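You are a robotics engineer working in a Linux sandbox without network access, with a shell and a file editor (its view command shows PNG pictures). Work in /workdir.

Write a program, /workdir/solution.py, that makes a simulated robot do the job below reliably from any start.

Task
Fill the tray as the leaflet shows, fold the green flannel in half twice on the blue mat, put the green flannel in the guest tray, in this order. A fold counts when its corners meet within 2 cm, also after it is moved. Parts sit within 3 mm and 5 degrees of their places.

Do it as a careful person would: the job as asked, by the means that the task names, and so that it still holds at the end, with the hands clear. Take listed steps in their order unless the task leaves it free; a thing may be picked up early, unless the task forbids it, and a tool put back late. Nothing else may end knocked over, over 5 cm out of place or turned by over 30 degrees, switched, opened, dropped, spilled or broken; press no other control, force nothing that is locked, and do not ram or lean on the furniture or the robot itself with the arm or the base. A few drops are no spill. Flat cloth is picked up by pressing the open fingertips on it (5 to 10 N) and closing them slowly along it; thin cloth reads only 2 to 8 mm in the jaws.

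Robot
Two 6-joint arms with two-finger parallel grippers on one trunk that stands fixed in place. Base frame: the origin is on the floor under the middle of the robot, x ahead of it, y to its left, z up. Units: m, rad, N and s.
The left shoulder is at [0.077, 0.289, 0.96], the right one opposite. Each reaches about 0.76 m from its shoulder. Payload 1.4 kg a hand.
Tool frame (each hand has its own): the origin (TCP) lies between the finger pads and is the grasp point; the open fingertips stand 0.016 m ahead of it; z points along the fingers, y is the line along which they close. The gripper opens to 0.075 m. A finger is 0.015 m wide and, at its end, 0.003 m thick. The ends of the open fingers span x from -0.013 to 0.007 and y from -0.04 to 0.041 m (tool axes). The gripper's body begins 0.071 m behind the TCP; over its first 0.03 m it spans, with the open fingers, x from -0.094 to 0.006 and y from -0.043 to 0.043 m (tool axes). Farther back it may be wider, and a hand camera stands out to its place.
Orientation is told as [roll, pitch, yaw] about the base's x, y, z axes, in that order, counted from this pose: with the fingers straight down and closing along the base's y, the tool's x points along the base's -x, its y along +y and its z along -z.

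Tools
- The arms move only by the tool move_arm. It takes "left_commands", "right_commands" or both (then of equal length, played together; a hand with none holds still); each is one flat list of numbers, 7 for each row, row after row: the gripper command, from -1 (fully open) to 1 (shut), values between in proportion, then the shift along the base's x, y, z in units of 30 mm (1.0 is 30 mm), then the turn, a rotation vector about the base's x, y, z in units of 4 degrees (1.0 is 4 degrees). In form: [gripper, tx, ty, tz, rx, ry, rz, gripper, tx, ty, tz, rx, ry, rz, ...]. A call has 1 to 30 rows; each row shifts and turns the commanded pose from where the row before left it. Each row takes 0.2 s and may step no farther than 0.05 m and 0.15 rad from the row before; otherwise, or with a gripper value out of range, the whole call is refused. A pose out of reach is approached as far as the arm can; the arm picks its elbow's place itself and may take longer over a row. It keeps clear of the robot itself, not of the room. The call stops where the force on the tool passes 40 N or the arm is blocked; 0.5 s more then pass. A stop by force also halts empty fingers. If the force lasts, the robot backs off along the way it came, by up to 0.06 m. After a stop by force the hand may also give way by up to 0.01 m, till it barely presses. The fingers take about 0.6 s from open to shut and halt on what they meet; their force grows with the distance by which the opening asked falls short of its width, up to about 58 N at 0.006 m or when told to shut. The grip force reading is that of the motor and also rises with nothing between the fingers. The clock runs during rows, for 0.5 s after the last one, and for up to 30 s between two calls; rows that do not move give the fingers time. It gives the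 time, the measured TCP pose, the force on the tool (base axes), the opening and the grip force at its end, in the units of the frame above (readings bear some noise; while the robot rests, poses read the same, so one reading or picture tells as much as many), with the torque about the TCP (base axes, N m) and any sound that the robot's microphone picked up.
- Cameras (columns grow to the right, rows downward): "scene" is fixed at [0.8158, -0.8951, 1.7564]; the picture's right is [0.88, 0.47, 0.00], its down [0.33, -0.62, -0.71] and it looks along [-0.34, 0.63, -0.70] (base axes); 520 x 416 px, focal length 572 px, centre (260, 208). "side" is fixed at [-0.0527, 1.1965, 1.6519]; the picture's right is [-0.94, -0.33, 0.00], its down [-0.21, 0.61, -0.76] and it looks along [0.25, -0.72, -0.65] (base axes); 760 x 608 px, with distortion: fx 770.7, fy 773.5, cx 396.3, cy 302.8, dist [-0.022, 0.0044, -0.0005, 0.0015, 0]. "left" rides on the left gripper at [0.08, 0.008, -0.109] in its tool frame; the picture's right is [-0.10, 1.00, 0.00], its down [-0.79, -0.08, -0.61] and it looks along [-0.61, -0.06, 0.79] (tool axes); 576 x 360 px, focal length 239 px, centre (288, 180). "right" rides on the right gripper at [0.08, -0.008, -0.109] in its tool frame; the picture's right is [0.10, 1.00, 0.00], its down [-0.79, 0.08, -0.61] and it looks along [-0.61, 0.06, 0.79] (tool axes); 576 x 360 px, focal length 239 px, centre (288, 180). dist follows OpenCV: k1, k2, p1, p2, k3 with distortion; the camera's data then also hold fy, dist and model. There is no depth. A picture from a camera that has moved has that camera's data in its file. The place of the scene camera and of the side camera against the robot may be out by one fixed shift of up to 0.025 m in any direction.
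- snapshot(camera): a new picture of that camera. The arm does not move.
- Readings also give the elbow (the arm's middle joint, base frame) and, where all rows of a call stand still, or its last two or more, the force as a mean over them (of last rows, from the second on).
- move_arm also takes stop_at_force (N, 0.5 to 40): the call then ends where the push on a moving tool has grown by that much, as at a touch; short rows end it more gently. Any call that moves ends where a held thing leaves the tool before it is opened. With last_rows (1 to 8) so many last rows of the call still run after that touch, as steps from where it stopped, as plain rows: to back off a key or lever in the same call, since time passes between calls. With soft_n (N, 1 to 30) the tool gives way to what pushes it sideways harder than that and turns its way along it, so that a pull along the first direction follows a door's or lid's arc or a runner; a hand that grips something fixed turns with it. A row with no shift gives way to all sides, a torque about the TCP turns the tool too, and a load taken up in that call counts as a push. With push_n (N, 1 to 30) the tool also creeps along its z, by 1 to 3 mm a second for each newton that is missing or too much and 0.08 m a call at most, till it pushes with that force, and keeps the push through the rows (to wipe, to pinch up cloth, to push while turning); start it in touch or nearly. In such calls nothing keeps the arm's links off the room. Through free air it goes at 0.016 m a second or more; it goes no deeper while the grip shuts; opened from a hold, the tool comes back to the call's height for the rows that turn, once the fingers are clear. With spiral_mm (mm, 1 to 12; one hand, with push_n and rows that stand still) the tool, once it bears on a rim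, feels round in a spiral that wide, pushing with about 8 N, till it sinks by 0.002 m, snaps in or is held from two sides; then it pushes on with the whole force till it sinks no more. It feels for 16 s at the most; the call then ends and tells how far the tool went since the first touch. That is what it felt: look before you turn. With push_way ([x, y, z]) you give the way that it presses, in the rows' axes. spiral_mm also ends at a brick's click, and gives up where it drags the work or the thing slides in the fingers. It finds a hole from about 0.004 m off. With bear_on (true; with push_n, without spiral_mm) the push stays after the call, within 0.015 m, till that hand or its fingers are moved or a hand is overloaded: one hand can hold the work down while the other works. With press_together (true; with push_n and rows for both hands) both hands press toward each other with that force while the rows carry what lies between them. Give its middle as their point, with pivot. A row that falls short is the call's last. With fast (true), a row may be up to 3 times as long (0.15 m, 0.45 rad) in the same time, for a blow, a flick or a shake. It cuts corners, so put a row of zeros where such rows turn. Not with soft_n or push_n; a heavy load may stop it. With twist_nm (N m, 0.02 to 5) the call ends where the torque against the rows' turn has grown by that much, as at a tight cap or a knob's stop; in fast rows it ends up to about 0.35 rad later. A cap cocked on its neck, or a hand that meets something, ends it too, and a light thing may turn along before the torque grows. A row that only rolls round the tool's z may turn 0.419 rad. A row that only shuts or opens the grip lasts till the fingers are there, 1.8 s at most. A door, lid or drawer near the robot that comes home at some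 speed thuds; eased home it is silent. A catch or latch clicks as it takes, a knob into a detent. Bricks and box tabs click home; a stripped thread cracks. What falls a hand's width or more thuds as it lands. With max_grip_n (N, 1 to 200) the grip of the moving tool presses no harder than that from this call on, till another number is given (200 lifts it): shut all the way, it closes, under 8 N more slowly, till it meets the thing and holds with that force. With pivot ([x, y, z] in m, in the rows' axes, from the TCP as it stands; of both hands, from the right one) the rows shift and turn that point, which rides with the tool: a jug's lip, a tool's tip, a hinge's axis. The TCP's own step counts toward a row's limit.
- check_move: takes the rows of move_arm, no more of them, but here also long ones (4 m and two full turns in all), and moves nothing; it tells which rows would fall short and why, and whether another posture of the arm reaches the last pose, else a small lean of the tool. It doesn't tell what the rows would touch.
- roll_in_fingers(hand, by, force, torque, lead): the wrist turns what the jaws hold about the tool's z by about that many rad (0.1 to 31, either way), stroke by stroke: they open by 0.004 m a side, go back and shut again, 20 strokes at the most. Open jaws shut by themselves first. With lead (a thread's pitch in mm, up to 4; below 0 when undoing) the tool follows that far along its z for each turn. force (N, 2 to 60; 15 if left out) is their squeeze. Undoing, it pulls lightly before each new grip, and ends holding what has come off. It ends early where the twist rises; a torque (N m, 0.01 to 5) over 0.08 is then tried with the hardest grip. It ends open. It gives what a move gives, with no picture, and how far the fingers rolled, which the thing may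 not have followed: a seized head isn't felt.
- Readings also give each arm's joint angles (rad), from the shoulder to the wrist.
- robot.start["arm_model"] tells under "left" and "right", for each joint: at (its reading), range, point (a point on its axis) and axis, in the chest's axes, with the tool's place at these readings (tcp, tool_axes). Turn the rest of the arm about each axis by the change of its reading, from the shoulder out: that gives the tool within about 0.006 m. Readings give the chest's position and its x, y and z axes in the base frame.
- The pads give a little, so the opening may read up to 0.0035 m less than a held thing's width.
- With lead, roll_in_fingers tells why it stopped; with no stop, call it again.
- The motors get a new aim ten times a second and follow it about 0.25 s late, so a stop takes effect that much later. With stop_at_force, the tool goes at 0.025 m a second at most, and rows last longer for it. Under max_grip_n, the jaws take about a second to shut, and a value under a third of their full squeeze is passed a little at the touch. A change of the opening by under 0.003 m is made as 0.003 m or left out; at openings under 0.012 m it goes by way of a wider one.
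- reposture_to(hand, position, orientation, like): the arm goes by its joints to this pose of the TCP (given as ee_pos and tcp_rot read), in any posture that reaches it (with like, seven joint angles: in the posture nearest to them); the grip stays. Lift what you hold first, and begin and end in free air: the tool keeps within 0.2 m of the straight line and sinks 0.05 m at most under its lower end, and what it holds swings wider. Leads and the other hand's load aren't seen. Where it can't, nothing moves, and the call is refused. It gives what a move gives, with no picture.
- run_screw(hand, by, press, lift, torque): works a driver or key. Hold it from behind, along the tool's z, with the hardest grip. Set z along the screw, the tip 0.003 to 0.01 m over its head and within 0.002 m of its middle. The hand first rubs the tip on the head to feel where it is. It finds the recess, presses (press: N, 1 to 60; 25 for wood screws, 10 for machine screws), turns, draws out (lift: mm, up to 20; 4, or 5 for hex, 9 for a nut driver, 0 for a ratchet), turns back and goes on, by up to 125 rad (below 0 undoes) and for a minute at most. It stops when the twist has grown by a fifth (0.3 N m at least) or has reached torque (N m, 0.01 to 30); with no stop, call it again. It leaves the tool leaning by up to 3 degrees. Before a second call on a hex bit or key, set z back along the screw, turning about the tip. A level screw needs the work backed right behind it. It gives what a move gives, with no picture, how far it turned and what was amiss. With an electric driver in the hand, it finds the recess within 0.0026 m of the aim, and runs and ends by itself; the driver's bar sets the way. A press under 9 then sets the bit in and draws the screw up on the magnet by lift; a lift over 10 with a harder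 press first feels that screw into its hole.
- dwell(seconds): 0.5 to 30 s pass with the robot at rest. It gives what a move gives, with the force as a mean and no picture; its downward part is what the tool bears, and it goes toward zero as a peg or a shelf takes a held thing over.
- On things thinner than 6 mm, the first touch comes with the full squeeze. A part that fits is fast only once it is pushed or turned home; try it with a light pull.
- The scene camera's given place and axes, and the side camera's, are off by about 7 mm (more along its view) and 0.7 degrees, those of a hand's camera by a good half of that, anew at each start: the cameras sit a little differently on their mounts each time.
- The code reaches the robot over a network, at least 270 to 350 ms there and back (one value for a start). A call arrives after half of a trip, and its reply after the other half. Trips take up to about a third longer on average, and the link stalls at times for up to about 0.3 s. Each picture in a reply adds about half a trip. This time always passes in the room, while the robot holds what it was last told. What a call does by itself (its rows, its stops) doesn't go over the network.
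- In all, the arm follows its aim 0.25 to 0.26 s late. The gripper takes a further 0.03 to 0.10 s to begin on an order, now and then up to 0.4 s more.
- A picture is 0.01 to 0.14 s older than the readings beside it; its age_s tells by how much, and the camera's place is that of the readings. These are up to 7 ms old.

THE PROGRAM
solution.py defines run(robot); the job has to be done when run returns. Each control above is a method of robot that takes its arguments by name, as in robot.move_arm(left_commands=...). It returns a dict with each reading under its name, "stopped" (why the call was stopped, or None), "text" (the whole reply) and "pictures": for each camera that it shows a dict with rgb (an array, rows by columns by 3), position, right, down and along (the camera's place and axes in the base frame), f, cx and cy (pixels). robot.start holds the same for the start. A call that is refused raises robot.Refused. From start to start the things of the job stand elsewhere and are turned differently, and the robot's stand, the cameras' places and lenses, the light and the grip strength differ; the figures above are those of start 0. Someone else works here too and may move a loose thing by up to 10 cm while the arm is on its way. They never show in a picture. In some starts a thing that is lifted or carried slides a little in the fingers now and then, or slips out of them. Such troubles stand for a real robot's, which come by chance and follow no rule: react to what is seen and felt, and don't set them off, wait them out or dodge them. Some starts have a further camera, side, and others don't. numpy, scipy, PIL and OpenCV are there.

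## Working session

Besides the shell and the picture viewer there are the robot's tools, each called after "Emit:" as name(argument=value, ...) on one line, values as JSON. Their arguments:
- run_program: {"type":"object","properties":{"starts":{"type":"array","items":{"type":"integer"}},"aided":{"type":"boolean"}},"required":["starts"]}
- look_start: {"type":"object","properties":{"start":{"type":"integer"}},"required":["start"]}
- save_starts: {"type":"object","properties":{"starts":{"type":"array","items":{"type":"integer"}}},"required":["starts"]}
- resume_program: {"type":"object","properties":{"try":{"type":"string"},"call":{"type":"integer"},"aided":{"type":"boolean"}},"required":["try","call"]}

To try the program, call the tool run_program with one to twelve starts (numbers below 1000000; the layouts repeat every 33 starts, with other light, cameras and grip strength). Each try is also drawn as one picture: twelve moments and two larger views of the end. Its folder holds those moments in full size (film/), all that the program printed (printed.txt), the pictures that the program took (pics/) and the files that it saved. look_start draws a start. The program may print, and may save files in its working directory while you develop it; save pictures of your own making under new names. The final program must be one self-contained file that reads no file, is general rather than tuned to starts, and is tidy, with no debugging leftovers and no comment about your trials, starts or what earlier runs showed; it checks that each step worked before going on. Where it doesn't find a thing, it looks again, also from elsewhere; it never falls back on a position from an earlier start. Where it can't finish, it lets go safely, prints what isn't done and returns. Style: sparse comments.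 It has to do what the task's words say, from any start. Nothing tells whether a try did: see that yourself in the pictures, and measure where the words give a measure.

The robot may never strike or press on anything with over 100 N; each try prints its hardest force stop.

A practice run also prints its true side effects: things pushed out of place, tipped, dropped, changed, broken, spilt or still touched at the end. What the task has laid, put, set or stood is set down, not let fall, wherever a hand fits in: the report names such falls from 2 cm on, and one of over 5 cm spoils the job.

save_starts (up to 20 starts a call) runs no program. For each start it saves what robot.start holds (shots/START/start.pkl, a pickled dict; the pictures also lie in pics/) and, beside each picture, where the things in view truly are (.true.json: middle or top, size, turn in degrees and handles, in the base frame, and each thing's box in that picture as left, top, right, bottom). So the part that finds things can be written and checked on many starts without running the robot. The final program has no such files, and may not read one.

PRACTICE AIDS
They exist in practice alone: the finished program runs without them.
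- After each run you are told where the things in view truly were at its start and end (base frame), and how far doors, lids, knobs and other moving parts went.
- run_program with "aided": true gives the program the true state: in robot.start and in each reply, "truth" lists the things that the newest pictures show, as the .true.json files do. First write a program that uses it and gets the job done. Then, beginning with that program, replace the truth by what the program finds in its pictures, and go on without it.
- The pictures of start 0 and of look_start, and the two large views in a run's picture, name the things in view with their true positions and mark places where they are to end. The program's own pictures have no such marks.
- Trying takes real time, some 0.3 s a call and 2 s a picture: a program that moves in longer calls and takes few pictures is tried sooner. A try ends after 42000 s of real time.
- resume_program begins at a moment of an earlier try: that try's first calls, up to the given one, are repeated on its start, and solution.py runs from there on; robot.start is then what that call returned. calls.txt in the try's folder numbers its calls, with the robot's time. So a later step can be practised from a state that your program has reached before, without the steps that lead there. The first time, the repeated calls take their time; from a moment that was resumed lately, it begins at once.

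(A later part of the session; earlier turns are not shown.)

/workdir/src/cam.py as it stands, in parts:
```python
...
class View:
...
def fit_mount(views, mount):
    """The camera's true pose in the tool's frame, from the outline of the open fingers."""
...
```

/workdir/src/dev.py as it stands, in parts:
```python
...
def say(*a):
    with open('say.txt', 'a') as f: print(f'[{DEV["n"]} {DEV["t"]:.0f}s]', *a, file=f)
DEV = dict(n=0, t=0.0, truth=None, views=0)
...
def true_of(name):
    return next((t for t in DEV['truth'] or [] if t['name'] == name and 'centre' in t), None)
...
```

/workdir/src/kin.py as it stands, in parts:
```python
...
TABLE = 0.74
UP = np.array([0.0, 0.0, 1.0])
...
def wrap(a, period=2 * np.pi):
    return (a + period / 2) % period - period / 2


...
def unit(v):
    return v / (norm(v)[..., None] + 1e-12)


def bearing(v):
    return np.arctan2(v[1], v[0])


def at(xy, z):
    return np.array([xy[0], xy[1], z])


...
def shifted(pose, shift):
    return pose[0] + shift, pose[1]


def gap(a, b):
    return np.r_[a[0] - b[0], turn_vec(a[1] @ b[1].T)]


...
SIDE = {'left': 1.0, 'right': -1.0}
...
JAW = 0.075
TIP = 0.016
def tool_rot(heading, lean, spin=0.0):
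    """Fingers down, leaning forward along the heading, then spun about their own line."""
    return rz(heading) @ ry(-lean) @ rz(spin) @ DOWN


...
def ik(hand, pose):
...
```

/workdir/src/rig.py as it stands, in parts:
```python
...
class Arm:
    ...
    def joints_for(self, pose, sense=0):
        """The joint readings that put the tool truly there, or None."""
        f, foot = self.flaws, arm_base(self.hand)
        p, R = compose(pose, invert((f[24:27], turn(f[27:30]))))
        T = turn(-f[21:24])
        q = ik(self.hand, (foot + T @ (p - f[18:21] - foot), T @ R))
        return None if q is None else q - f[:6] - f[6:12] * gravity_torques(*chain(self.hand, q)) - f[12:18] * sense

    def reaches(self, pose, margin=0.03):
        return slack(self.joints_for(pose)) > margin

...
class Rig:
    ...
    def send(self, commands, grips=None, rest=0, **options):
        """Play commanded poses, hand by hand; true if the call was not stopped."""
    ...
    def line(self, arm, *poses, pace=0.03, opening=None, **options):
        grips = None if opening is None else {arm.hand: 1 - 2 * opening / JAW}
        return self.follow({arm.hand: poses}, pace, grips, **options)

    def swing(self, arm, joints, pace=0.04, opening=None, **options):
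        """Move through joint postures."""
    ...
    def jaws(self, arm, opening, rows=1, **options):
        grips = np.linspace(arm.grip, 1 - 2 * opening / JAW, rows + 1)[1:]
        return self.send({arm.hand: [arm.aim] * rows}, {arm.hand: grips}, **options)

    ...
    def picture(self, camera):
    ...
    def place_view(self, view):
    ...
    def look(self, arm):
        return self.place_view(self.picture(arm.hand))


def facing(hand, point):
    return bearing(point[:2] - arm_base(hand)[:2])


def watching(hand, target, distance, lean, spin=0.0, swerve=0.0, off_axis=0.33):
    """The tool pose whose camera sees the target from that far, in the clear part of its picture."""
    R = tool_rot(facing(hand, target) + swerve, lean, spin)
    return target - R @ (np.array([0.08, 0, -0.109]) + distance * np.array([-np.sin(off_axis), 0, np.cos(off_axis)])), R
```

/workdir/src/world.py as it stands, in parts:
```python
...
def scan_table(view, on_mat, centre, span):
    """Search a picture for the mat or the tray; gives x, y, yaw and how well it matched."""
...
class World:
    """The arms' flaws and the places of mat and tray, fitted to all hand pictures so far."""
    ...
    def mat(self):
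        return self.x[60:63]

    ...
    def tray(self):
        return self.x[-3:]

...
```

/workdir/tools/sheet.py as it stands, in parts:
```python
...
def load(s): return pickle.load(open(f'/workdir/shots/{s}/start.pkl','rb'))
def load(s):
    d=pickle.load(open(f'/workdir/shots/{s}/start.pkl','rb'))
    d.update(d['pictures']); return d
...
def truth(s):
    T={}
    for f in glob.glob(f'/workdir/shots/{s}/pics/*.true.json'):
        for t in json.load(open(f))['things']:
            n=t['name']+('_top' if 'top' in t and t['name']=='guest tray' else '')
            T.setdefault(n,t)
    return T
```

```bash
cd /workdir && cat src/world.py src/rig.py
```

```text
# ---------------------------------------------------------------- tray and mat

TRAY_HALF, TRAY_HIGH = np.array([0.165, 0.108]), 0.028
BAY, BAY_HALF, BAY_FLOOR = np.array([-0.057, 0.0]), 0.1, 0.008
HOLES = [((0.139, 0.078), 0.016), ((0.139, 0.026), 0.016), ((0.139, -0.026), 0.016), ((0.139, -0.078), 0.013)]
POT_SEAT, DISH_SEAT = (0.081, -0.056), (0.081, 0.048)
POT_FLOOR, DISH_FLOOR, HOLE_FLOOR = 0.015, 0.021, 0.008
MAT_HALF = np.array([0.21, 0.28])
RIM, FOOT, HOLE, HEM = range(4)


def circle(centre, radius, count):
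    a = np.arange(count) * 2 * np.pi / count
    normals = np.c_[np.cos(a), np.sin(a)]
    return np.array(centre) + radius * normals, normals


def oblong(centre, half, step, cut=0.004):
    points, normals = [], []
    for n in np.array([(1.0, 0.0), (-1.0, 0.0), (0.0, 1.0), (0.0, -1.0)]):
        along = np.abs(n[::-1])
        length = along @ half - cut
        for t in np.linspace(-length, length, int(2 * length / step)):
            points.append(centre + n * half + t * along)
            normals.append(n)
    return np.array(points), np.array(normals)


def table_edges():
    """Rows of: point, the way its wall faces, kind, and the hole or seat that it belongs to."""
    rows = []

    def add(outline, facing, z, kind, seat=-1):
        points, normals = outline
        rows.append(np.c_[points, np.full(len(points), z), facing * normals, np.tile([0, kind, seat], (len(points), 1))])

    for k, (centre, radius) in enumerate(HOLES):
        add(circle(centre, radius - 0.00015, 24), -1, TRAY_HIGH, HOLE, k)
    for seat, outline, facing, floor in ((4, circle(POT_SEAT, 0.0249, 36), -1, POT_FLOOR),
                                         (5, oblong(DISH_SEAT, np.array([0.028, 0.04]), 0.004), -1, DISH_FLOOR),
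                                         (-1, oblong(BAY, np.full(2, BAY_HALF), 0.006, 0.008), -1, BAY_FLOOR),
                                         (-1, oblong((0, 0), TRAY_HALF, 0.007), 1, 0.0)):
        add(outline, facing, TRAY_HIGH, RIM, seat)
        add(outline, facing, floor, FOOT, seat)
    add(oblong((0, 0), MAT_HALF + 0.0001, 0.011), 1, 0.0003, HEM)
    return np.vstack(rows)


EDGES = table_edges()
EDGE_KIND, EDGE_SEAT = EDGES[:, 6].astype(int), EDGES[:, 7].astype(int)
ON_MAT = EDGE_KIND == HEM


def placed_edges(tray, mat, chosen=slice(None)):
    rows, on_mat = EDGES[chosen], ON_MAT[chosen, None]
    points = np.where(on_mat, carry(flat_pose(mat), rows[:, :3]), carry(flat_pose(tray), rows[:, :3]))
    return points, np.where(on_mat, rows[:, 3:6] @ rz(mat[2]).T, rows[:, 3:6] @ rz(tray[2]).T)


def scan_table(view, on_mat, centre, span):
    """Search a picture for the mat or the tray; gives x, y, yaw and how well it matched."""
    step, pad = 0.003, 130
    count = (np.array(span) / step).astype(int)
    xs, ys = (c + step * np.arange(-n - pad, n + pad + 1) for c, n in zip(centre, count))
    z = TABLE + (0 if on_mat else TRAY_HIGH)
    uv = view.project(np.stack(np.broadcast_arrays(xs[:, None], ys[None], z), -1))
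    plan = sample(view.blue if on_mat else np.log(view.light), uv)
    slope = slopes(plan, 1.6 if on_mat else 1.0)[..., ::-1] * view.sees(uv, 6)[..., None]
    slope /= np.maximum(norm(slope), 0.035 if on_mat else 0.08)[..., None]
    rows = EDGES[ON_MAT if on_mat else (EDGE_KIND == RIM) | (EDGE_KIND == HOLE)][::2]
    best = (-np.inf, None)
    for yaw in np.radians(np.arange(-20, 20.1, 2.5)):
        points, facing = rows[:, :3] @ rz(yaw).T, rows[:, 3:6] @ rz(yaw).T
        shown = (facing @ unit(view.pose[0] - at(centre, z)) > 0.15) | (rows[:, 6] >= HOLE)
        score = 0
        for (i, j), n in zip(np.round(points[shown, :2] / step).astype(int) + pad, facing[shown, :2].astype(np.float32)):
            window = slope[i:i + 2 * count[0] + 1, j:j + 2 * count[1] + 1]
            score = score - window[..., 0] * n[0] - window[..., 1] * n[1]
        i, j = np.unravel_index(score.argmax(), score.shape)
        best = max(best, (score[i, j] / shown.sum(), (xs[i + pad], ys[j + pad], yaw)))
    return np.array(best[1]), best[0]


def is_wood(rgb):
    r, g, b = np.moveaxis(rgb, -1, 0)
    return (r > 1.25 * b) & (g > 0.52 * r) & (g < 0.97 * r) & (g > 1.08 * b)


def expected_edges(view, pose, tray, mat, hidden):
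    points, facing = placed_edges(tray, mat)
    uv = view.project(points, pose)
    shown = ((facing * unit(pose[0] - points)).sum(1) > 0.15) | (EDGE_KIND >= HOLE)
    chosen = np.flatnonzero(shown & view.sees(uv, 4) & (view.local(points, pose)[:, 2] > 0.03) & ~hidden)
    normals = view.normals(points[chosen], np.cross(UP, facing[chosen]), pose)
    outward = ((view.project(points + 1e-4 * facing, pose) - uv)[chosen] * normals).sum(1) > 0
    return chosen, uv[chosen], normals * np.where(outward == (EDGE_KIND[chosen] == FOOT), 1, -1)[:, None]


def find_edges(view, chosen, uv, normals, reach):
    hem = ON_MAT[chosen]
    light, offsets = across(view.light, uv, normals, reach)
    blue = across(view.blue, uv, normals, reach)[0]
    miss, strength = peaks(rises(np.where(hem[:, None], 1.5 * blue, light / light.mean(1, keepdims=True))), offsets)
    uv = uv + normals * miss[:, None]
    good = (strength > 0.08) & is_wood(sample(view.colour, uv + normals * np.where(hem, -2.5, 2.0)[:, None]))
    return chosen[good], uv[good], normals[good]


def edge_misfit(view, pose, tray, mat, found):
    """Misses in pixels, and their derivatives by the camera's twist, the tray's and the mat's place."""
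    chosen, uv, normals = found
    points = placed_edges(tray, mat, chosen)[0]
    pull = view.pull(points, normals, pose)
    places = [np.c_[pull[:, :2], np.cross(points - at(place, 0), pull)[:, 2]] * (ON_MAT[chosen, None] == is_mat)
              for place, is_mat in ((tray, False), (mat, True))]
    return ((uv - view.project(points, pose)) * normals).sum(1), np.c_[-pull, -np.cross(points - pose[0], pull), *places]


def edge_weights(miss, scale):
    return 1 / (2.5 * scale) ** 2 / (1 + (miss / scale) ** 2) ** 2


def match_edges(view, pose, tray, mat, spread, hidden):
    """The likeliest twist of the camera and shifts of tray and mat, and the edges that bear it out."""
    chosen, uv, normals = expected_edges(view, pose, tray, mat, hidden)
    if len(chosen) < 25:
        return None
    info = np.linalg.inv(spread)
    J = edge_misfit(view, pose, tray, mat, (chosen, uv, normals))[1]
    doubt = np.sqrt(np.percentile((J @ spread * J).sum(1), 80))
    guesses, reaches = [np.zeros(12)], (4, 3, 2, 2)
    if doubt > 2:
        reaches = (9, 7, 5, 4, 3, 2, 2)
        guesses += likely_guesses(view, pose, tray, mat, spread, chosen, normals, min(doubt / 3, 5))
    best = None
    for x in guesses:
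        for reach in reaches:
            seen = expected_edges(view, nudged(pose, x), tray + x[6:9], mat + x[9:], hidden)
            if len(seen[0]) < 15:
                break
            found = find_edges(view, *seen, reach)
            for scale in (reach / 2, reach / 3, reach / 4):
                miss, J = edge_misfit(view, nudged(pose, x), tray + x[6:9], mat + x[9:], found)
                weight = edge_weights(miss, scale)
                x = x + np.linalg.solve(J.T * weight @ J + info, J.T @ (weight * miss) - info @ x)
        else:
            close = np.abs(miss) < 0.6
            merit = close.sum() - 0.2 * len(seen[0]) - x @ info @ x
            if best is None or merit > best[0]:
                best = merit, x, tuple(a[np.abs(miss) < 1.2] for a in found), seen[0], found[0][close]
    return best and best[1:]


def likely_guesses(view, pose, tray, mat, spread, chosen, normals, blur):
    keep = EDGE_KIND[chosen] != FOOT
    chosen, normals = chosen[keep][::2], normals[keep][::2]
    points = placed_edges(tray, mat, chosen)[0]
    slope = np.dstack([slopes(np.log(view.light), blur), slopes(1.5 * view.blue, blur)]) * view.free[..., None]
    rng = np.random.default_rng(0)
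    xs = rng.multivariate_normal(np.zeros(12), 1.3 * spread, 4000)
    for narrowing in (0.3, 0.15, None):
        moves = np.where(ON_MAT[chosen, None], xs[:, None, 9:11], xs[:, None, 6:8])
        offsets = points + np.pad(moves, ((0, 0), (0, 0), (0, 1))) - (pose[0] + xs[:, None, :3])
        c = offsets @ (Rot.from_rotvec(xs[:, 3:6]).as_matrix() @ pose[1])
        uv = c[..., :2] / np.maximum(c[..., 2:], 1e-3) * view.focal + view.centre
        g = sample(slope, uv)
        g = (np.where(ON_MAT[chosen, None], g[..., 2:], g[..., :2]) * normals).sum(-1)
        order = np.argsort(-(np.clip(g * blur, -0.05, 0.12) * view.sees(uv)).sum(1))
        if narrowing:
            xs = np.repeat(xs[order[:60]], 40, 0) + narrowing * rng.multivariate_normal(np.zeros(12), spread, 2400)
    picked = []
    for k in order[:400]:
        if len(picked) < 5 and all(norm(uv[k] - uv[j]).mean() > 5 for j in picked):
            picked.append(k)
    return list(xs[picked])


class World:
    """The arms' flaws and the places of mat and tray, fitted to all hand pictures so far."""

    JITTER = np.diag(np.repeat([0.0005, 0.0012], 3) ** 2)
    FLAWS = {'left': slice(0, 30), 'right': slice(30, 60)}

    def __init__(self, tray, mat):
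        self.mean = np.r_[FLAW_MEAN, FLAW_MEAN, mat, tray]
        self.x = self.mean.copy()
        places = np.kron(np.ones((2, 2)), np.diag([0.02, 0.02, 0.015]) ** 2) + np.diag([0.005, 0.005, 0.015] * 2) ** 2
        self.prior = np.zeros((66, 66))
        self.prior[:60, :60], self.prior[60:, 60:] = np.diag(np.tile(FLAW_SPREAD, 2) ** -2), np.linalg.inv(places)
        self.spread = np.linalg.inv(self.prior)
        self.sightings = []
        self.filled = set()

    @property
    def mat(self):
        return self.x[60:63]

    @property
    def tray(self):
        return self.x[-3:]

    def flaws(self, hand):
        return self.x[self.FLAWS[hand]]

    def tray_may_move(self, by, to=None):
        n = len(self.x)
        start = self.tray if to is None else to
        self.mean = np.r_[self.mean, self.mean[-3:] + start - self.tray]
        self.x = np.r_[self.x, start]
        self.prior = np.pad(self.prior, (0, 3))
        self.prior[n - 3:, n - 3:] += np.kron([[1, -1], [-1, 1]], np.diag(np.array([by, by, 4 * by]) ** -2.0))
        self.solve(1)

    def camera(self, view, tray_at):
        """A hand camera's pose as the fit has it, and the derivative of it, tray and mat by the state."""
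        tool, by_flaws = flawed(view.hand, self.flaws(view.hand), *view.state)
        pose = compose(tool, view.mount)
        by_flaws[:3] += np.cross(by_flaws[3:].T, pose[0] - tool[0]).T
        D = np.zeros((12, len(self.x)))
        D[:6, self.FLAWS[view.hand]] = by_flaws
        D[6:9, tray_at:tray_at + 3] = D[9:, 60:63] = np.eye(3)
        return pose, D

    def hidden(self):
        return np.isin(EDGE_SEAT, list(self.filled))

    def sight(self, view):
        """Place a hand's view by the edges in it and learn from it; tells the share of the tray's edges that were met."""
        tray_at = len(self.x) - 3
        view.pose, D = self.camera(view, tray_at)
        spread = D @ self.spread @ D.T + np.pad(self.JITTER, (0, 6))
        match = match_edges(view, view.pose, self.tray, self.mat, spread, self.hidden())
        if match is None:
            return None
        x, found, seen, met = match
        if len(met) > max(25, 0.33 * len(seen)):
            self.sightings.append([view.lens(), found, tray_at, x[:6]])
            self.x = self.x + self.spread @ D.T @ np.linalg.solve(spread, x)
            self.sightings[-1][3] = gap(nudged(view.pose, x), self.camera(view, tray_at)[0])
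            self.solve(2)
            view.pose = nudged(self.camera(view, tray_at)[0], self.sightings[-1][3])
        on_tray = (~ON_MAT[seen]).sum()
        return (~ON_MAT[met]).sum() / on_tray if on_tray > 60 else None

    def solve(self, rounds):
        steady = np.linalg.inv(self.JITTER)
        for _ in range(rounds):
            H, g, backs = self.prior.copy(), self.prior @ (self.mean - self.x), []
            for view, found, tray_at, own in self.sightings:
                pose, D = self.camera(view, tray_at)
                miss, J = edge_misfit(view, nudged(pose, own), self.x[tray_at:tray_at + 3], self.mat, found)
                weight = edge_weights(miss, 0.5)
                A, b = J.T * weight @ J, J.T @ (weight * miss)
                K = np.linalg.inv(A[:6, :6] + steady)
                alone = K @ (b[:6] - steady @ own)
                H += D.T @ (A - A[:, :6] @ K @ A[:6]) @ D
                g += D.T @ (b - A[:, :6] @ alone)
                backs.append((alone, K @ A[:6] @ D))
            self.spread = np.linalg.inv(H)
            step = self.spread @ g
            self.x = self.x + step
            for sighting, (alone, follow) in zip(self.sightings, backs):
                sighting[3] = sighting[3] + alone - follow @ step


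# ---------------------------------------------------------------- room to move

def box_distance(points, pose, half):
    d = np.abs((points - pose[0]) @ pose[1]) - half
    return norm(np.maximum(d, 0)) + np.minimum(d.max(-1), 0)


def hand_balls(hand, opening):
    """The hand as balls (x, y, z, radius) in the tool's frame."""
    balls = []
    for z in (0.016, 0.012, 0.007, 0.0, -0.008, -0.016, -0.025, -0.033, -0.04, -0.048, -0.06, -0.07):
        far, thick = (np.interp(-z, -FINGER[:, 0], FINGER[:, k]) for k in (1, 2))
        for x in np.linspace(far, FINGER_NEAR, 2 + int(-far / 0.009)):
            balls += [(x, side * (opening / 2 + y), z, 0.0) for side in (-1, 1) for y in (0, thick)]
    balls += [(x, y, z, 0.008) for x in np.linspace(-0.087, -0.002, 6) for y in np.linspace(-0.04, 0.04, 6) for z in (-0.066, -0.082)]
    balls += [(-0.044, 0, z, 0.035) for z in (-0.11, -0.14, -0.17)]
    balls += [(x, 0.006 * SIDE[hand], -0.117, 0.01) for x in (0.0, 0.015, 0.03, 0.045, 0.06)]
    return np.array(balls + [(0.085, 0.008 * SIDE[hand], -0.117, 0.024)])


PLATE = (np.array([0.0375, 0.0, 0.87]), np.eye(3)), np.array([0.1175, 0.42, 0.027])


def robot_distance(points):
    d = box_distance(points, *PLATE) - 0.008
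    for hand in SIDE:
        d = np.minimum(d, norm(points - arm_base(hand) + [0, 0, 0.02]) - 0.07)
    return d


def tray_distance(points, tray):
    local = (points - at(tray, TABLE)) @ rz(tray[2])
    xy, z = local[..., :2], local[..., 2]
    d = box_distance(local, (np.zeros(3), np.eye(3)), np.r_[TRAY_HALF, TRAY_HIGH])
    return np.maximum(d, np.minimum(BAY_HALF - np.abs(xy - BAY).max(-1), z - BAY_FLOOR))


# ---------------------------------------------------------------- the robot

def spline(waypoints, lengths, pace):
    """Rows along a chain of legs, gentle at both ends; a leg is a function of its share."""
    ends = np.cumsum(lengths)
    total = max(ends[-1], 1e-6)
    count = max(2, int(np.ceil(total / pace + min(2.0, total / pace * 2))))
    speed = np.minimum(np.minimum(np.arange(count) + 0.5, np.arange(count)[::-1] + 0.3) / 2, 1)
    out = []
    for s in np.cumsum(speed) / speed.sum() * total:
        k = min(np.searchsorted(ends, s), len(ends) - 1)
        out.append(waypoints[k](1 - (ends[k] - s) / max(lengths[k], 1e-9)))
    return out


def stride(a, b):
    d = gap(a, b)
    return max(norm(d[:3]), 0.3 * norm(d[3:]))


class Arm:
    STICK = np.array([0.003, 0.008, 0.007, 0.005, 0.005, 0.004])

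    def __init__(self, hand, reading):
        self.hand = hand
        self.flaws = FLAW_MEAN
        self.sense = np.zeros(6)
        self.q = None
        self.hear(reading)
        self.aim = self.read
        self.grip = 1 - 2 * min(self.opening / JAW, 1)
        self.given_mount = compose(invert(self.read), View(reading['pictures'][hand]).given)
        self.mount, self.mounts_read = self.given_mount, 1

    def hear(self, reading):
        get = lambda name: np.array(reading[f'{self.hand}_{name}'], float)
        q = np.delete(get('joint angles'), 2)
        if self.q is not None:
            self.sense = np.clip(self.sense + (q - self.q) / 0.003 * (np.abs(q - self.q) > 0.0025), -1, 1)
        self.q = q
        self.read = get('ee_pos'), Rot.from_euler('xyz', get('tcp_rot')).as_matrix() @ DOWN
        self.opening, self.force = float(get('opening')), get('contact_force')

    @property
    def pose(self):
        return flawed(self.hand, self.flaws, self.read, self.q, self.sense)[0]

    def pose_at(self, q):
        return flawed(self.hand, self.flaws, fk(self.hand, q), q, np.zeros(6))[0]

    def joints_for(self, pose, sense=0):
        """The joint readings that put the tool truly there, or None."""
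        f, foot = self.flaws, arm_base(self.hand)
        p, R = compose(pose, invert((f[24:27], turn(f[27:30]))))
        T = turn(-f[21:24])
        q = ik(self.hand, (foot + T @ (p - f[18:21] - foot), T @ R))
        return None if q is None else q - f[:6] - f[6:12] * gravity_torques(*chain(self.hand, q)) - f[12:18] * sense

    def reaches(self, pose, margin=0.03):
        return slack(self.joints_for(pose)) > margin

    def command_for(self, pose):
        q = self.joints_for(pose)
        if slack(q) < -0.02:
            raise Trouble(f'the {self.hand} arm does not reach there')
        return fk(self.hand, q)

    def aimed(self):
        q = ik(self.hand, self.aim)
        return self.pose if q is None else self.pose_at(q)


class Rig:
    def __init__(self, robot):
        self.robot = robot
        self.arms = {hand: Arm(hand, robot.start) for hand in SIDE}
        self.cameras = [name for name in ('scene', 'side') if name in robot.start['pictures']]
        self.world = None
        self.stopped = None

    def call(self, control, **arguments):
        reply = getattr(self.robot, control)(**arguments)
        for arm in self.arms.values():
            arm.hear(reply)
        self.stopped = reply['stopped']
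        return reply

    def send(self, commands, grips=None, rest=0, **options):
        """Play commanded poses, hand by hand; true if the call was not stopped."""
        count = max(len(poses) for poses in commands.values()) + rest
        rows = {}
        for hand, poses in commands.items():
            arm = self.arms[hand]
            poses = [arm.aim] + list(poses)
            poses += poses[-1:] * (count + 1 - len(poses))
            grip = np.broadcast_to((grips or {}).get(hand, arm.grip), count)
            steps = np.array([gap(b, a) for a, b in zip(poses, poses[1:])]) / np.repeat([0.03, np.radians(4)], 3)
            rows[hand] = np.c_[grip, steps]
            arm.aim, arm.grip = poses[-1], float(grip[-1])
        for k in range(0, count, 30):
            reply = self.call('move_arm', **{f'{hand}_commands': r[k:k + 30].ravel().tolist() for hand, r in rows.items()}, **options)
            lost = self.stopped or 'out of reach' in reply['text']
            if lost or 'push_n' in options:
                for hand in rows:
                    self.arms[hand].aim = self.arms[hand].read
            if lost:
                return False
        return True

    def follow(self, paths, pace=0.04, grips=None, rest=0, **options):
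        """Move the hands together along straight legs through true poses."""
        chains = {hand: [self.arms[hand].aimed()] + list(poses) for hand, poses in paths.items()}
        legs = range(max(map(len, chains.values())) - 1)
        lengths = [max(stride(c[k], c[k + 1]) for c in chains.values()) for k in legs]
        rows = spline([lambda s, k=k: {hand: between(c[k], c[k + 1], s) for hand, c in chains.items()} for k in legs], lengths, pace)
        return self.send({hand: [self.arms[hand].command_for(row[hand]) for row in rows] for hand in paths}, grips, rest, **options)

    def line(self, arm, *poses, pace=0.03, opening=None, **options):
        grips = None if opening is None else {arm.hand: 1 - 2 * opening / JAW}
        return self.follow({arm.hand: poses}, pace, grips, **options)

    def swing(self, arm, joints, pace=0.04, opening=None, **options):
        """Move through joint postures."""
        start = ik(arm.hand, arm.aim)
        qs = [arm.q if start is None else start] + list(joints)
        dense = [a + (b - a) * s for a, b in zip(qs, qs[1:]) for s in np.linspace(0, 1, 8, endpoint=False)] + qs[-1:]
        poses = [fk(arm.hand, q) for q in dense]
        legs = [lambda s, a=a, b=b: fk(arm.hand, a + (b - a) * s) for a, b in zip(dense, dense[1:])]
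        rows = spline(legs, [stride(a, b) for a, b in zip(poses, poses[1:])], pace)
        done = self.send({arm.hand: rows}, None if opening is None else {arm.hand: 1 - 2 * opening / JAW}, **options)
        if done and len(rows) > 4:
            arm.aim = between(arm.aim, arm.read, 0.15)
        return done

    def jaws(self, arm, opening, rows=1, **options):
        grips = np.linspace(arm.grip, 1 - 2 * opening / JAW, rows + 1)[1:]
        return self.send({arm.hand: [arm.aim] * rows}, {arm.hand: grips}, **options)

    def settle(self, arm, pose, within=0.0007, tries=6, weights=(1, 1, 1)):
        """Work the joints against their friction till the tool rests at this pose."""
        extra = np.zeros(6)
        for _ in range(tries):
            miss = gap(pose, arm.pose)
            if norm(miss[:3] * weights) < within and norm(miss[3:]) < 0.015:
                return True
            now, aimed = ik(arm.hand, arm.read), ik(arm.hand, arm.aim)
            wanted = ik(arm.hand, nudged(arm.read, miss))
            if now is None or aimed is None or wanted is None:
                return False
            error = wanted - now
            way = np.clip(error / np.array([0.001, 0.0015, 0.002, 0.003, 0.004, 0.008]), -1, 1)
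            way *= np.abs(way) > 0.6
            held = aimed - now
            lead = np.where(way > 0, np.maximum(held, 0.8 * Arm.STICK), np.where(way < 0, np.minimum(held, -0.8 * Arm.STICK), held))
            goal = fk(arm.hand, now + lead + 0.9 * error * (way != 0))
            if not self.send({arm.hand: [between(arm.aim, goal, 0.6), goal]}):
                return False
        return norm(gap(pose, arm.pose)[:3] * weights) < within

    def picture(self, camera):
        view = View(self.robot.snapshot(camera=camera)['pictures'][camera])
        if camera in self.arms:
            arm = self.arms[camera]
            arm.mounts_read += 1
            arm.given_mount = between(arm.given_mount, compose(invert(arm.read), view.given), 1 / arm.mounts_read)
            view.hand, view.opening = camera, arm.opening
            view.state = compose(view.given, invert(arm.given_mount)), arm.q, arm.sense
        return view

    def place_view(self, view):
        arm = self.arms[view.hand]
        view.mount = arm.mount
        view.mask_gripper(arm.mount, view.opening)
        view.tray_met = self.world.sight(view)
        view.tool = compose(view.pose, invert(arm.mount))
        for arm in self.arms.values():
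            arm.flaws = self.world.flaws(arm.hand)
        return view

    def look(self, arm):
        return self.place_view(self.picture(arm.hand))


def facing(hand, point):
    return bearing(point[:2] - arm_base(hand)[:2])


def watching(hand, target, distance, lean, spin=0.0, swerve=0.0, off_axis=0.33):
    """The tool pose whose camera sees the target from that far, in the clear part of its picture."""
    R = tool_rot(facing(hand, target) + swerve, lean, spin)
    return target - R @ (np.array([0.08, 0, -0.109]) + distance * np.array([-np.sin(off_axis), 0, np.cos(off_axis)])), R
```

```bash
cd /workdir && cat src/dev.py src/x3.py src/x3b.py mk.sh tools/env.py tools/sheet.py
```

```text
# ---- development hooks
import pickle, time, traceback, atexit
np.set_printoptions(precision=4, suppress=True, linewidth=170)
LOG = []
def say(*a):
    with open('say.txt', 'a') as f: print(f'[{DEV["n"]} {DEV["t"]:.0f}s]', *a, file=f)
DEV = dict(n=0, t=0.0, truth=None, views=0)
_call, _picture, _place = Rig.call, Rig.picture, Rig.place_view
def call_(self, control, **kw):
    r = _call(self, control, **kw); DEV['n'] += 1; DEV['t'] = r['t']; DEV['text'] = r['text']
    if r['stopped'] or 'out of reach' in r['text']:
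        say('STOP', r['stopped'], [l for l in r['text'].split('\n') if 'reach' in l])
    return r
class Spy:
    def __init__(s, robot): s.r = robot; s.start = robot.start; s.Refused = robot.Refused; DEV['truth'] = robot.start.get('truth')
    def __getattr__(s, n): return getattr(s.r, n)
    def snapshot(s, camera):
        r = s.r.snapshot(camera=camera); DEV['n'] += 1; DEV['truth'] = r.get('truth'); return r
def picture_(self, camera):
    v = _picture(self, camera); v.n = DEV['n']; v.truth = DEV['truth']; v.camera = camera
    if camera not in self.arms: keep(v)
    return v
def keep(v):
    d = {k: w for k, w in v.__dict__.items() if k not in ('colour', 'light', 'blue', 'rgb', 'free')}
    d['png'] = cv2.imencode('.png', v.rgb)[1]
    with open('views.pkl', 'ab') as f: pickle.dump(d, f)
def place_(self, v):
    _place(self, v); v.world = (self.world.tray.copy(), self.world.mat.copy()); keep(v); return v
Rig.call, Rig.picture, Rig.place_view = call_, picture_, place_
def true_of(name):
    return next((t for t in DEV['truth'] or [] if t['name'] == name and 'centre' in t), None)
_run = run
def run(robot):
    t = time.process_time()
    try: _run(Spy(robot))
    except Exception:
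        say(traceback.format_exc()); print(traceback.format_exc()[-700:])
    say('cpu', time.process_time() - t)


PARK = {hand: (np.array([0.24, 0.56 * SIDE[hand], 0.99]), tool_rot(0.9 * SIDE[hand], 0.2)) for hand in SIDE}

def begin(robot):
    rig = Rig(robot)
    for hand, arm in rig.arms.items():
        rig.swing(arm, [ik(hand, PARK[hand])], opening=JAW)
    views = [rig.picture(c) for c in rig.cameras]
    scans = [(scan_table(v, False, (0.45, 0.0), (0.25, 0.3)), scan_table(v, True, (0.47, 0.35), (0.25, 0.4))) for v in views]
    (tray, a), (mat, b) = max(scans, key=lambda s: s[0][1] + s[1][1])
    say('scan', tray, mat, a, b)
    rig.world = World(tray, mat)
    for hand, arm in rig.arms.items():
        for k, (off, dist, lean, spin, swerve) in enumerate([((0.0, 0.06), 0.36, 0.15, 0, 0), ((0.03, 0.0), 0.3, 0.2, 0.9, -0.3), ((0.0, 0.05), 0.3, 0.2, -0.9, 0.3), ((0.06, 0.0), 0.27, 0.55, 0, 0)]):
            for more in np.arange(0, 0.6, 0.1):
                pose = watching(hand, at(rig.world.tray[:2] + off, TABLE + 0.02), dist, lean + more, spin, swerve)
                pose[0][2] = max(pose[0][2], 0.9)
                if arm.reaches(pose, 0.08): break
            rig.swing(arm, [arm.joints_for(pose)], rest=1)
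            v = rig.picture(hand)
            if k == 0:
                arm.mount = fit_mount([v, View(robot.start['pictures'][hand])], arm.given_mount)
                say(hand, 'mount', gap(arm.mount, arm.given_mount) * 1000)
            before = arm.pose
            t = time.process_time(); rig.place_view(v)
            say(hand, v.tray_met, len(rig.world.sightings), gap(v.tool, before) * 1000, rig.world.tray, rig.world.mat, round(time.process_time() - t, 2))
        rig.swing(arm, [ik(hand, PARK[hand])])
    return rig

def run(robot):
    rig = begin(robot)
    arm = rig.arms['right']; rng = np.random.default_rng(1)
    for k in range(12):
        while True:
            p = at(rig.world.tray[:2] + [rng.uniform(-0.05, 0.14), rng.uniform(-0.2, 0.05)], 0.865)
            pose = p, tool_rot(facing('right', p) + rng.uniform(-.3, .3), rng.uniform(0.3, 0.7), rng.uniform(-.3, .3))
            if arm.reaches(shifted(pose, UP * 0.04), 0.05): break
        rig.swing(arm, [arm.joints_for(shifted(pose, UP * 0.04))])
        rig.line(arm, pose, pace=0.015)
        hist = []
        for i in range(6):
            hist.append(round(norm(gap(pose, arm.pose)[:3]) * 1000, 1))
            if rig.settle(arm, pose, tries=1): break
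        hist.append(round(norm(gap(pose, arm.pose)[:3]) * 1000, 1))
        before = arm.pose; v = rig.look(arm)
        say('settle', [float(h) for h in hist], 'pred', (gap(v.tool, before) * 1000).round(1), v.tray_met and round(v.tray_met, 2))
#!/bin/bash
# usage: mk.sh part part ... (after the core)
cd /workdir; f=""; for n in kin cam world rig "$@"; do f="$f src/$n.py"; done; cat $f > solution.py; python3 -m py_compile solution.py && wc -l solution.py
import sys; sys.path[:0]=['/workdir/tools']
from sheet import *
def use(*names):
    g=sys._getframe(1).f_globals
    for n in names: exec(compile(open(f'/workdir/src/{n}.py').read(),f'/workdir/src/{n}.py','exec'),g)
np.set_printoptions(precision=4,suppress=True,linewidth=170)
def ortho(v,x0,x1,y0,y1,z,res,img=None):
    xs=np.arange(x1,x0,-res); ys=np.arange(y1,y0,-res)
    P=np.stack(np.broadcast_arrays(xs[:,None],ys[None],z),-1)
    uv=v.project(P).astype(np.float32)
    return cv2.remap(v.rgb if img is None else img,uv,None,cv2.INTER_CUBIC)
import sys, pickle, numpy as np, cv2
def sheet(ims, cols, out, scale=1.0, labels=None):
    ims=[cv2.resize(i,None,fx=scale,fy=scale,interpolation=cv2.INTER_CUBIC if scale>1 else cv2.INTER_AREA) if scale!=1 else i.copy() for i in ims]
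    h=max(i.shape[0] for i in ims); w=max(i.shape[1] for i in ims)
    rows=(len(ims)+cols-1)//cols
    S=np.zeros((rows*h,cols*w,3),np.uint8)
    for k,i in enumerate(ims):
        if i.ndim==2: i=np.dstack([i]*3)
        i=np.ascontiguousarray(i)
        if labels is not None: cv2.putText(i,str(labels[k]),(4,16),cv2.FONT_HERSHEY_SIMPLEX,0.55,(255,255,0),2)
        S[k//cols*h:k//cols*h+i.shape[0],k%cols*w:k%cols*w+i.shape[1]]=i
    cv2.imwrite(out,S[...,::-1])
def load(s): return pickle.load(open(f'/workdir/shots/{s}/start.pkl','rb'))
def load(s):
    d=pickle.load(open(f'/workdir/shots/{s}/start.pkl','rb'))
    d.update(d['pictures']); return d
import json,glob
def truth(s):
    T={}
    for f in glob.glob(f'/workdir/shots/{s}/pics/*.true.json'):
        for t in json.load(open(f))['things']:
            n=t['name']+('_top' if 'top' in t and t['name']=='guest tray' else '')
            T.setdefault(n,t)
    return T
```

```bash
cd /workdir && cat > tools/c1.py <<'E'
from env import *
for s in (0,1,2,3,4):
    T=truth(s)
    for n,t in T.items():
        if 'flannel' in n: print(s,json.dumps(t))
E
python3 tools/c1.py; ls runs/006_start10; cat runs/006_start10/printed.txt | tail -30
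```

```text
0 {"name": "green flannel", "centre": [0.51, 0.286, 0.764], "corners": [[0.446, 0.427, 0.744], [0.466, 0.184, 0.751], [0.554, 0.227, 0.76], [0.476, 0.428, 0.751]], "top_z": 0.802, "own_corners": [[0.596, 0.283, 0.748], [0.507, 0.253, 0.743], [0.554, 0.227, 0.76], [0.446, 0.427, 0.744]], "lies_open": 0.22, "box": [216, 250, 318, 358]}
1 {"name": "green flannel", "centre": [0.526, 0.249, 0.764], "corners": [[0.437, 0.372, 0.743], [0.501, 0.144, 0.743], [0.589, 0.216, 0.75], [0.468, 0.377, 0.748]], "top_z": 0.8, "own_corners": [[0.609, 0.267, 0.748], [0.528, 0.223, 0.743], [0.589, 0.216, 0.75], [0.437, 0.372, 0.743]], "lies_open": 0.21, "box": [239, 160, 354, 237]}
2 {"name": "green flannel", "centre": [0.465, 0.23, 0.764], "corners": [[0.343, 0.319, 0.743], [0.468, 0.12, 0.756], [0.532, 0.205, 0.761], [0.377, 0.34, 0.759]], "top_z": 0.798, "own_corners": [[0.541, 0.268, 0.754], [0.481, 0.2, 0.744], [0.532, 0.205, 0.761], [0.343, 0.319, 0.743]], "lies_open": 0.23, "box": [242, 181, 356, 264]}
3 {"name": "green flannel", "centre": [0.446, 0.345, 0.764], "corners": [[0.402, 0.262, 0.769], [0.421, 0.238, 0.759], [0.556, 0.386, 0.745], [0.371, 0.486, 0.749]], "top_z": 0.805, "own_corners": [[0.556, 0.386, 0.745], [0.446, 0.31, 0.744], [0.504, 0.294, 0.744], [0.371, 0.486, 0.749]], "lies_open": 0.23, "box": [304, 292, 403, 407]}
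4 {"name": "green flannel", "centre": [0.526, 0.157, 0.764], "corners": [[0.439, 0.28, 0.743], [0.501, 0.051, 0.743], [0.583, 0.119, 0.752], [0.479, 0.284, 0.76]], "top_z": 0.8, "own_corners": [[0.612, 0.175, 0.749], [0.527, 0.133, 0.743], [0.583, 0.119, 0.752], [0.439, 0.28, 0.743]], "lies_open": 0.21, "box": [253, 261, 331, 356]}
calls.txt
film
film.png
pics
printed.txt
say.txt
solution.py
views.pkl
```

View /workdir/start0/pics/000_side.png

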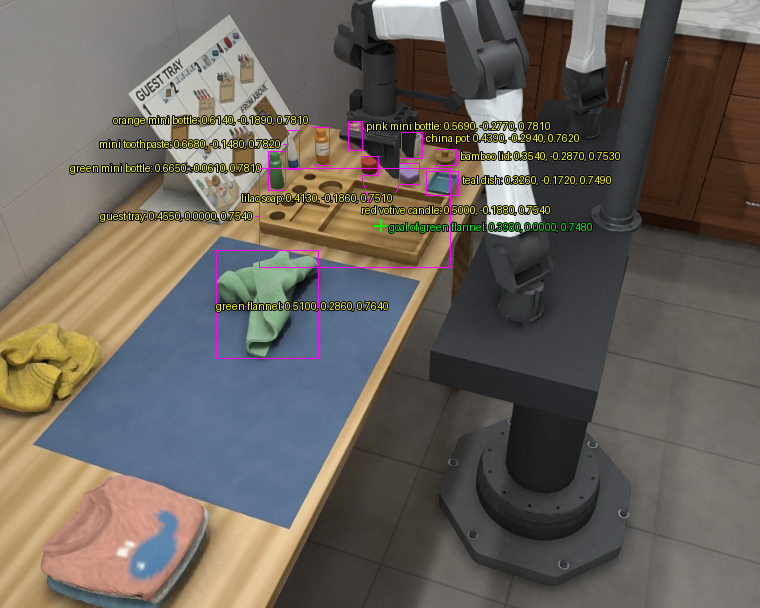

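```bash
cd /workdir
cat >> src/dev.py <<'E'

def save_rig(rig, extra=None):
    robot, rig.robot = rig.robot, None
    def plain(o):
        if isinstance(o, (Rig, Arm, World, View)): return ('@', type(o).__name__, {k: plain(v) for k, v in o.__dict__.items()})
        if isinstance(o, dict): return {k: plain(v) for k, v in o.items()}
        if isinstance(o, list): return [plain(v) for v in o]
        return o
    pickle.dump((plain(rig), extra, DEV['n']), open(f'rig_{DEV["n"]}.pkl', 'wb'))
    rig.robot = robot
def load_rig(robot, path):
    def rich(o):
        if isinstance(o, tuple) and len(o) == 3 and isinstance(o[0], str) and o[0] == '@':
            x = object.__new__(globals()[o[1]]); x.__dict__.update({k: rich(v) for k, v in o[2].items()}); return x
        if isinstance(o, dict): return {k: rich(v) for k, v in o.items()}
        if isinstance(o, list): return [rich(v) for v in o]
        return o
    rig, extra, DEV['n'] = pickle.load(open(path, 'rb'))
    rig = rich(rig); rig.robot = robot
    return rig, extra
def mine(rig, p):
    """true point -> my frame"""
    t = DEV['tray']
    return np.asarray(p, float) + at(rig.world.tray[:2] - t[:2], 0)
E
sed -i "s/DEV\['truth'\] = robot.start.get('truth')/DEV['truth'] = robot.start.get('truth')/" src/dev.py
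cat > src/x3.py <<'E'


PARK = {hand: (np.array([0.24, 0.56 * SIDE[hand], 0.99]), tool_rot(0.9 * SIDE[hand], 0.2)) for hand in SIDE}

def begin(robot, hands=('left', 'right')):
    rig = Rig(robot)
    for hand, arm in rig.arms.items():
        rig.swing(arm, [ik(hand, PARK[hand])], opening=JAW)
    views = [rig.picture(c) for c in rig.cameras]
    t = true_of('guest tray')
    if t: DEV['tray'] = np.array(t['centre'])
    scans = [(scan_table(v, False, (0.45, 0.0), (0.25, 0.3)), scan_table(v, True, (0.47, 0.35), (0.25, 0.4))) for v in views]
    (tray, a), (mat, b) = max(scans, key=lambda s: s[0][1] + s[1][1])
    say('scan', tray, mat, a, b)
    rig.world = World(tray, mat)
    for hand in hands:
        arm = rig.arms[hand]
        for k, (off, dist, lean, spin, swerve) in enumerate([((0.0, 0.06), 0.36, 0.15, 0, 0), ((0.03, 0.0), 0.3, 0.2, 0.9, -0.3), ((0.0, 0.05), 0.3, 0.2, -0.9, 0.3), ((0.06, 0.0), 0.27, 0.55, 0, 0)]):
            for more in np.arange(0, 0.6, 0.1):
                pose = watching(hand, at(rig.world.tray[:2] + off, TABLE + 0.02), dist, lean + more, spin, swerve)
                pose[0][2] = max(pose[0][2], 0.9)
                if arm.reaches(pose, 0.08): break
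            rig.swing(arm, [arm.joints_for(pose)], rest=1)
            v = rig.picture(hand)
            if k == 0:
                arm.mount = fit_mount([v, View(robot.start['pictures'][hand])], arm.given_mount)
            before = arm.pose
            rig.place_view(v)
            say(hand, v.tray_met, len(rig.world.sightings), gap(v.tool, before) * 1000, rig.world.tray, rig.world.mat)
        if len(hands) > 1: rig.swing(arm, [ik(hand, PARK[hand])])
    return rig

def flannel():
    t = true_of('green flannel')
    return t
def tell(tag=''):
    t = flannel()
    say(tag, t and {k: t[k] for k in ('centre', 'own_corners', 'top_z', 'lies_open') if k in t})
def survey(rig, arm, centre):
    for more in np.arange(0, 0.8, 0.05):
        pose = watching(arm.hand, at(centre, TABLE), 0.40, 0.1 + more, off_axis=0.4)
        if arm.reaches(pose, 0.05) and pose[0][0] > 0.2: break
    rig.swing(arm, [arm.joints_for(pose)], opening=JAW)
    v = rig.look(arm); tell('survey')
    return v
def grasp_pose(arm, xy, closing, z):
    best = None
    for lean in np.arange(0, 0.8, 0.05):
        for flip in (0, np.pi):
            heading = closing + np.pi / 2 + flip
            if abs(wrap(heading - facing(arm.hand, at(xy, 0)))) > 1.75: continue
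            R = tool_rot(heading, lean)
            p = at(xy, z) - R[:, 2] * TIP
            if arm.reaches((p, R), 0.05) and arm.reaches((p + 0.06 * UP, R), 0.05): return p, R
def pinch(rig, arm, xy, closing, width=0.03, push=5, z=TABLE + 0.012):
    pose = grasp_pose(arm, xy, closing, z)
    rig.swing(arm, [arm.joints_for(shifted(pose, 0.06 * UP))], opening=width)
    rig.line(arm, pose, pace=0.02)
    say('before', arm.pose[0], arm.force)
    rig.send({arm.hand: [arm.aim] * 8}, push_n=push, push_way=[0, 0, -1])
    say('pressed', arm.pose[0], arm.force, DEV['text'][:300])
    rig.picture(arm.hand)
    rig.jaws(arm, 0, rows=6, push_n=push, push_way=[0, 0, -1])
    say('shut', arm.pose[0], arm.force, arm.opening)
    return pose
E
cat > src/x4.py <<'E'

def run(robot):
    try: say(open('/workdir/mk.sh').read()[:20])
    except Exception as e: say(e)
    t0 = time.time()
    rig = begin(robot, ('left',))
    arm = rig.arms['left']
    survey(rig, arm, rig.world.mat[:2] + [0, -0.1])
    save_rig(rig, DEV['tray']); say('real', time.time() - t0)
    t = flannel()
    c, centre = mine(rig, t['own_corners'][3]), mine(rig, t['centre'])
    inward = unit((centre - c)[:2])
    pose = pinch(rig, arm, c[:2] + 0.02 * inward, bearing(inward) + np.pi / 2, z=TABLE + 0.025)
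    rig.look(arm)
    rig.line(arm, shifted(pose, 0.05 * UP))
    rig.look(arm); say(arm.opening); tell()
    top = np.array([0.45, 0.35, 1.2]), tool_rot(0.1, 0.9)
    rig.line(arm, shifted(pose, 0.15 * UP), top, pace=0.03, rest=3)
    for c in rig.cameras: rig.picture(c)
    rig.look(arm); say(arm.opening, arm.pose[0]); tell()
    save_rig(rig, DEV['tray']); say('real', time.time() - t0)
    rig.line(arm, (np.array([0.45, 0.22, 1.15]), tool_rot(0, 0.8)), (np.array([0.45, 0.3, 1.0]), tool_rot(0, 0.4)), (np.array([0.45, 0.5, 0.83]), tool_rot(0.4, 0.2)), (np.array([0.45, 0.6, 0.775]), tool_rot(0.6, 0.2)), pace=0.025)
    for c in rig.cameras: rig.picture(c)
    rig.jaws(arm, 0.04, rows=2)
    rig.line(arm, shifted(arm.pose, 0.08 * UP))
    survey(rig, arm, rig.world.mat[:2])
    for c in rig.cameras: rig.picture(c)
    save_rig(rig, DEV['tray']); say('real', time.time() - t0)
E
./mk.sh x3 x4 dev
```

```text
987 solution.py
```

Emit:
run_program(starts=[0], aided=true)

```text
start 0: the program ran to its end; ended at 26 s after 14 calls; force stops 0; side effects: none; picture: runs/007_start0/film.png
truly, at the start (base frame, m): green mini bottle middle [0.665, -0.061, 0.781], turned 22.0 degrees; orange mini bottle middle [0.614, -0.189, 0.781], turned -105.0 degrees; pink mini bottle middle [0.569, -0.277, 0.781], turned 121.0 degrees; mini toothpaste middle [0.668, -0.148, 0.782], turned 118.0 degrees; teal dish middle [0.326, -0.172, 0.749], turned -90.0 degrees; lilac soap middle [0.413, -0.186, 0.751], turned -32.0 degrees; china pot middle [0.439, -0.294, 0.762], turned -32.0 degrees; red votive candle middle [0.5, -0.188, 0.754], turned 49.0 degrees; bamboo lid middle [0.354, -0.287, 0.753], turned 105.0 degrees; green flannel middle [0.51, 0.286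, 0.764], its own corners [[0.596, 0.283, 0.748], [0.507, 0.253, 0.743], [0.554, 0.227, 0.76], [0.446, 0.427, 0.744]], 22% lying open; blue mat top [0.48, 0.425, 0.74], turned 90.0 degrees; guest tray top [0.398, 0.0, 0.748], turned -90.0 degrees; guest tray middle [0.455, 0.0, 0.754], turned -90.0 degrees
truly, at the end (base frame, m): green mini bottle middle [0.665, -0.061, 0.781], turned 22.0 degrees; orange mini bottle middle [0.614, -0.189, 0.781], turned -105.0 degrees; pink mini bottle middle [0.569, -0.277, 0.781], turned 121.0 degrees; mini toothpaste middle [0.668, -0.148, 0.782], turned 118.0 degrees; teal dish middle [0.326, -0.172, 0.749], turned -90.0 degrees; lilac soap middle [0.413, -0.186, 0.751], turned -32.0 degrees; china pot middle [0.439, -0.294, 0.762], turned -32.0 degrees; red votive candle middle [0.5, -0.188, 0.754], turned 49.0 degrees; bamboo lid middle [0.354, -0.287, 0.753], turned 105.0 degrees; green flannel middle [0.51, 0.286, 0.764], its own corners [[0.596, 0.283, 0.748], [0.507, 0.253, 0.743], [0.554, 0.227, 0.76], [0.446, 0.427, 0.744]], 22% lying open; blue mat top [0.48, 0.425, 0.74], turned 90.0 degrees; guest tray top [0.398, 0.0, 0.748], turned -90.0 degrees; guest tray middle [0.455, 0.0, 0.754], turned -90.0 degrees
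Traceback (most recent call last):
  File "solution.py", line 960, in run
    try: _run(Spy(robot))
         ~~~~^^^^^^^^^^^^
  File "solution.py", line 904, in run
    save_rig(rig, DEV['tray']); say('real', time.time() - t0)
                  ~~~^^^^^^^^
KeyError: 'tray'
```

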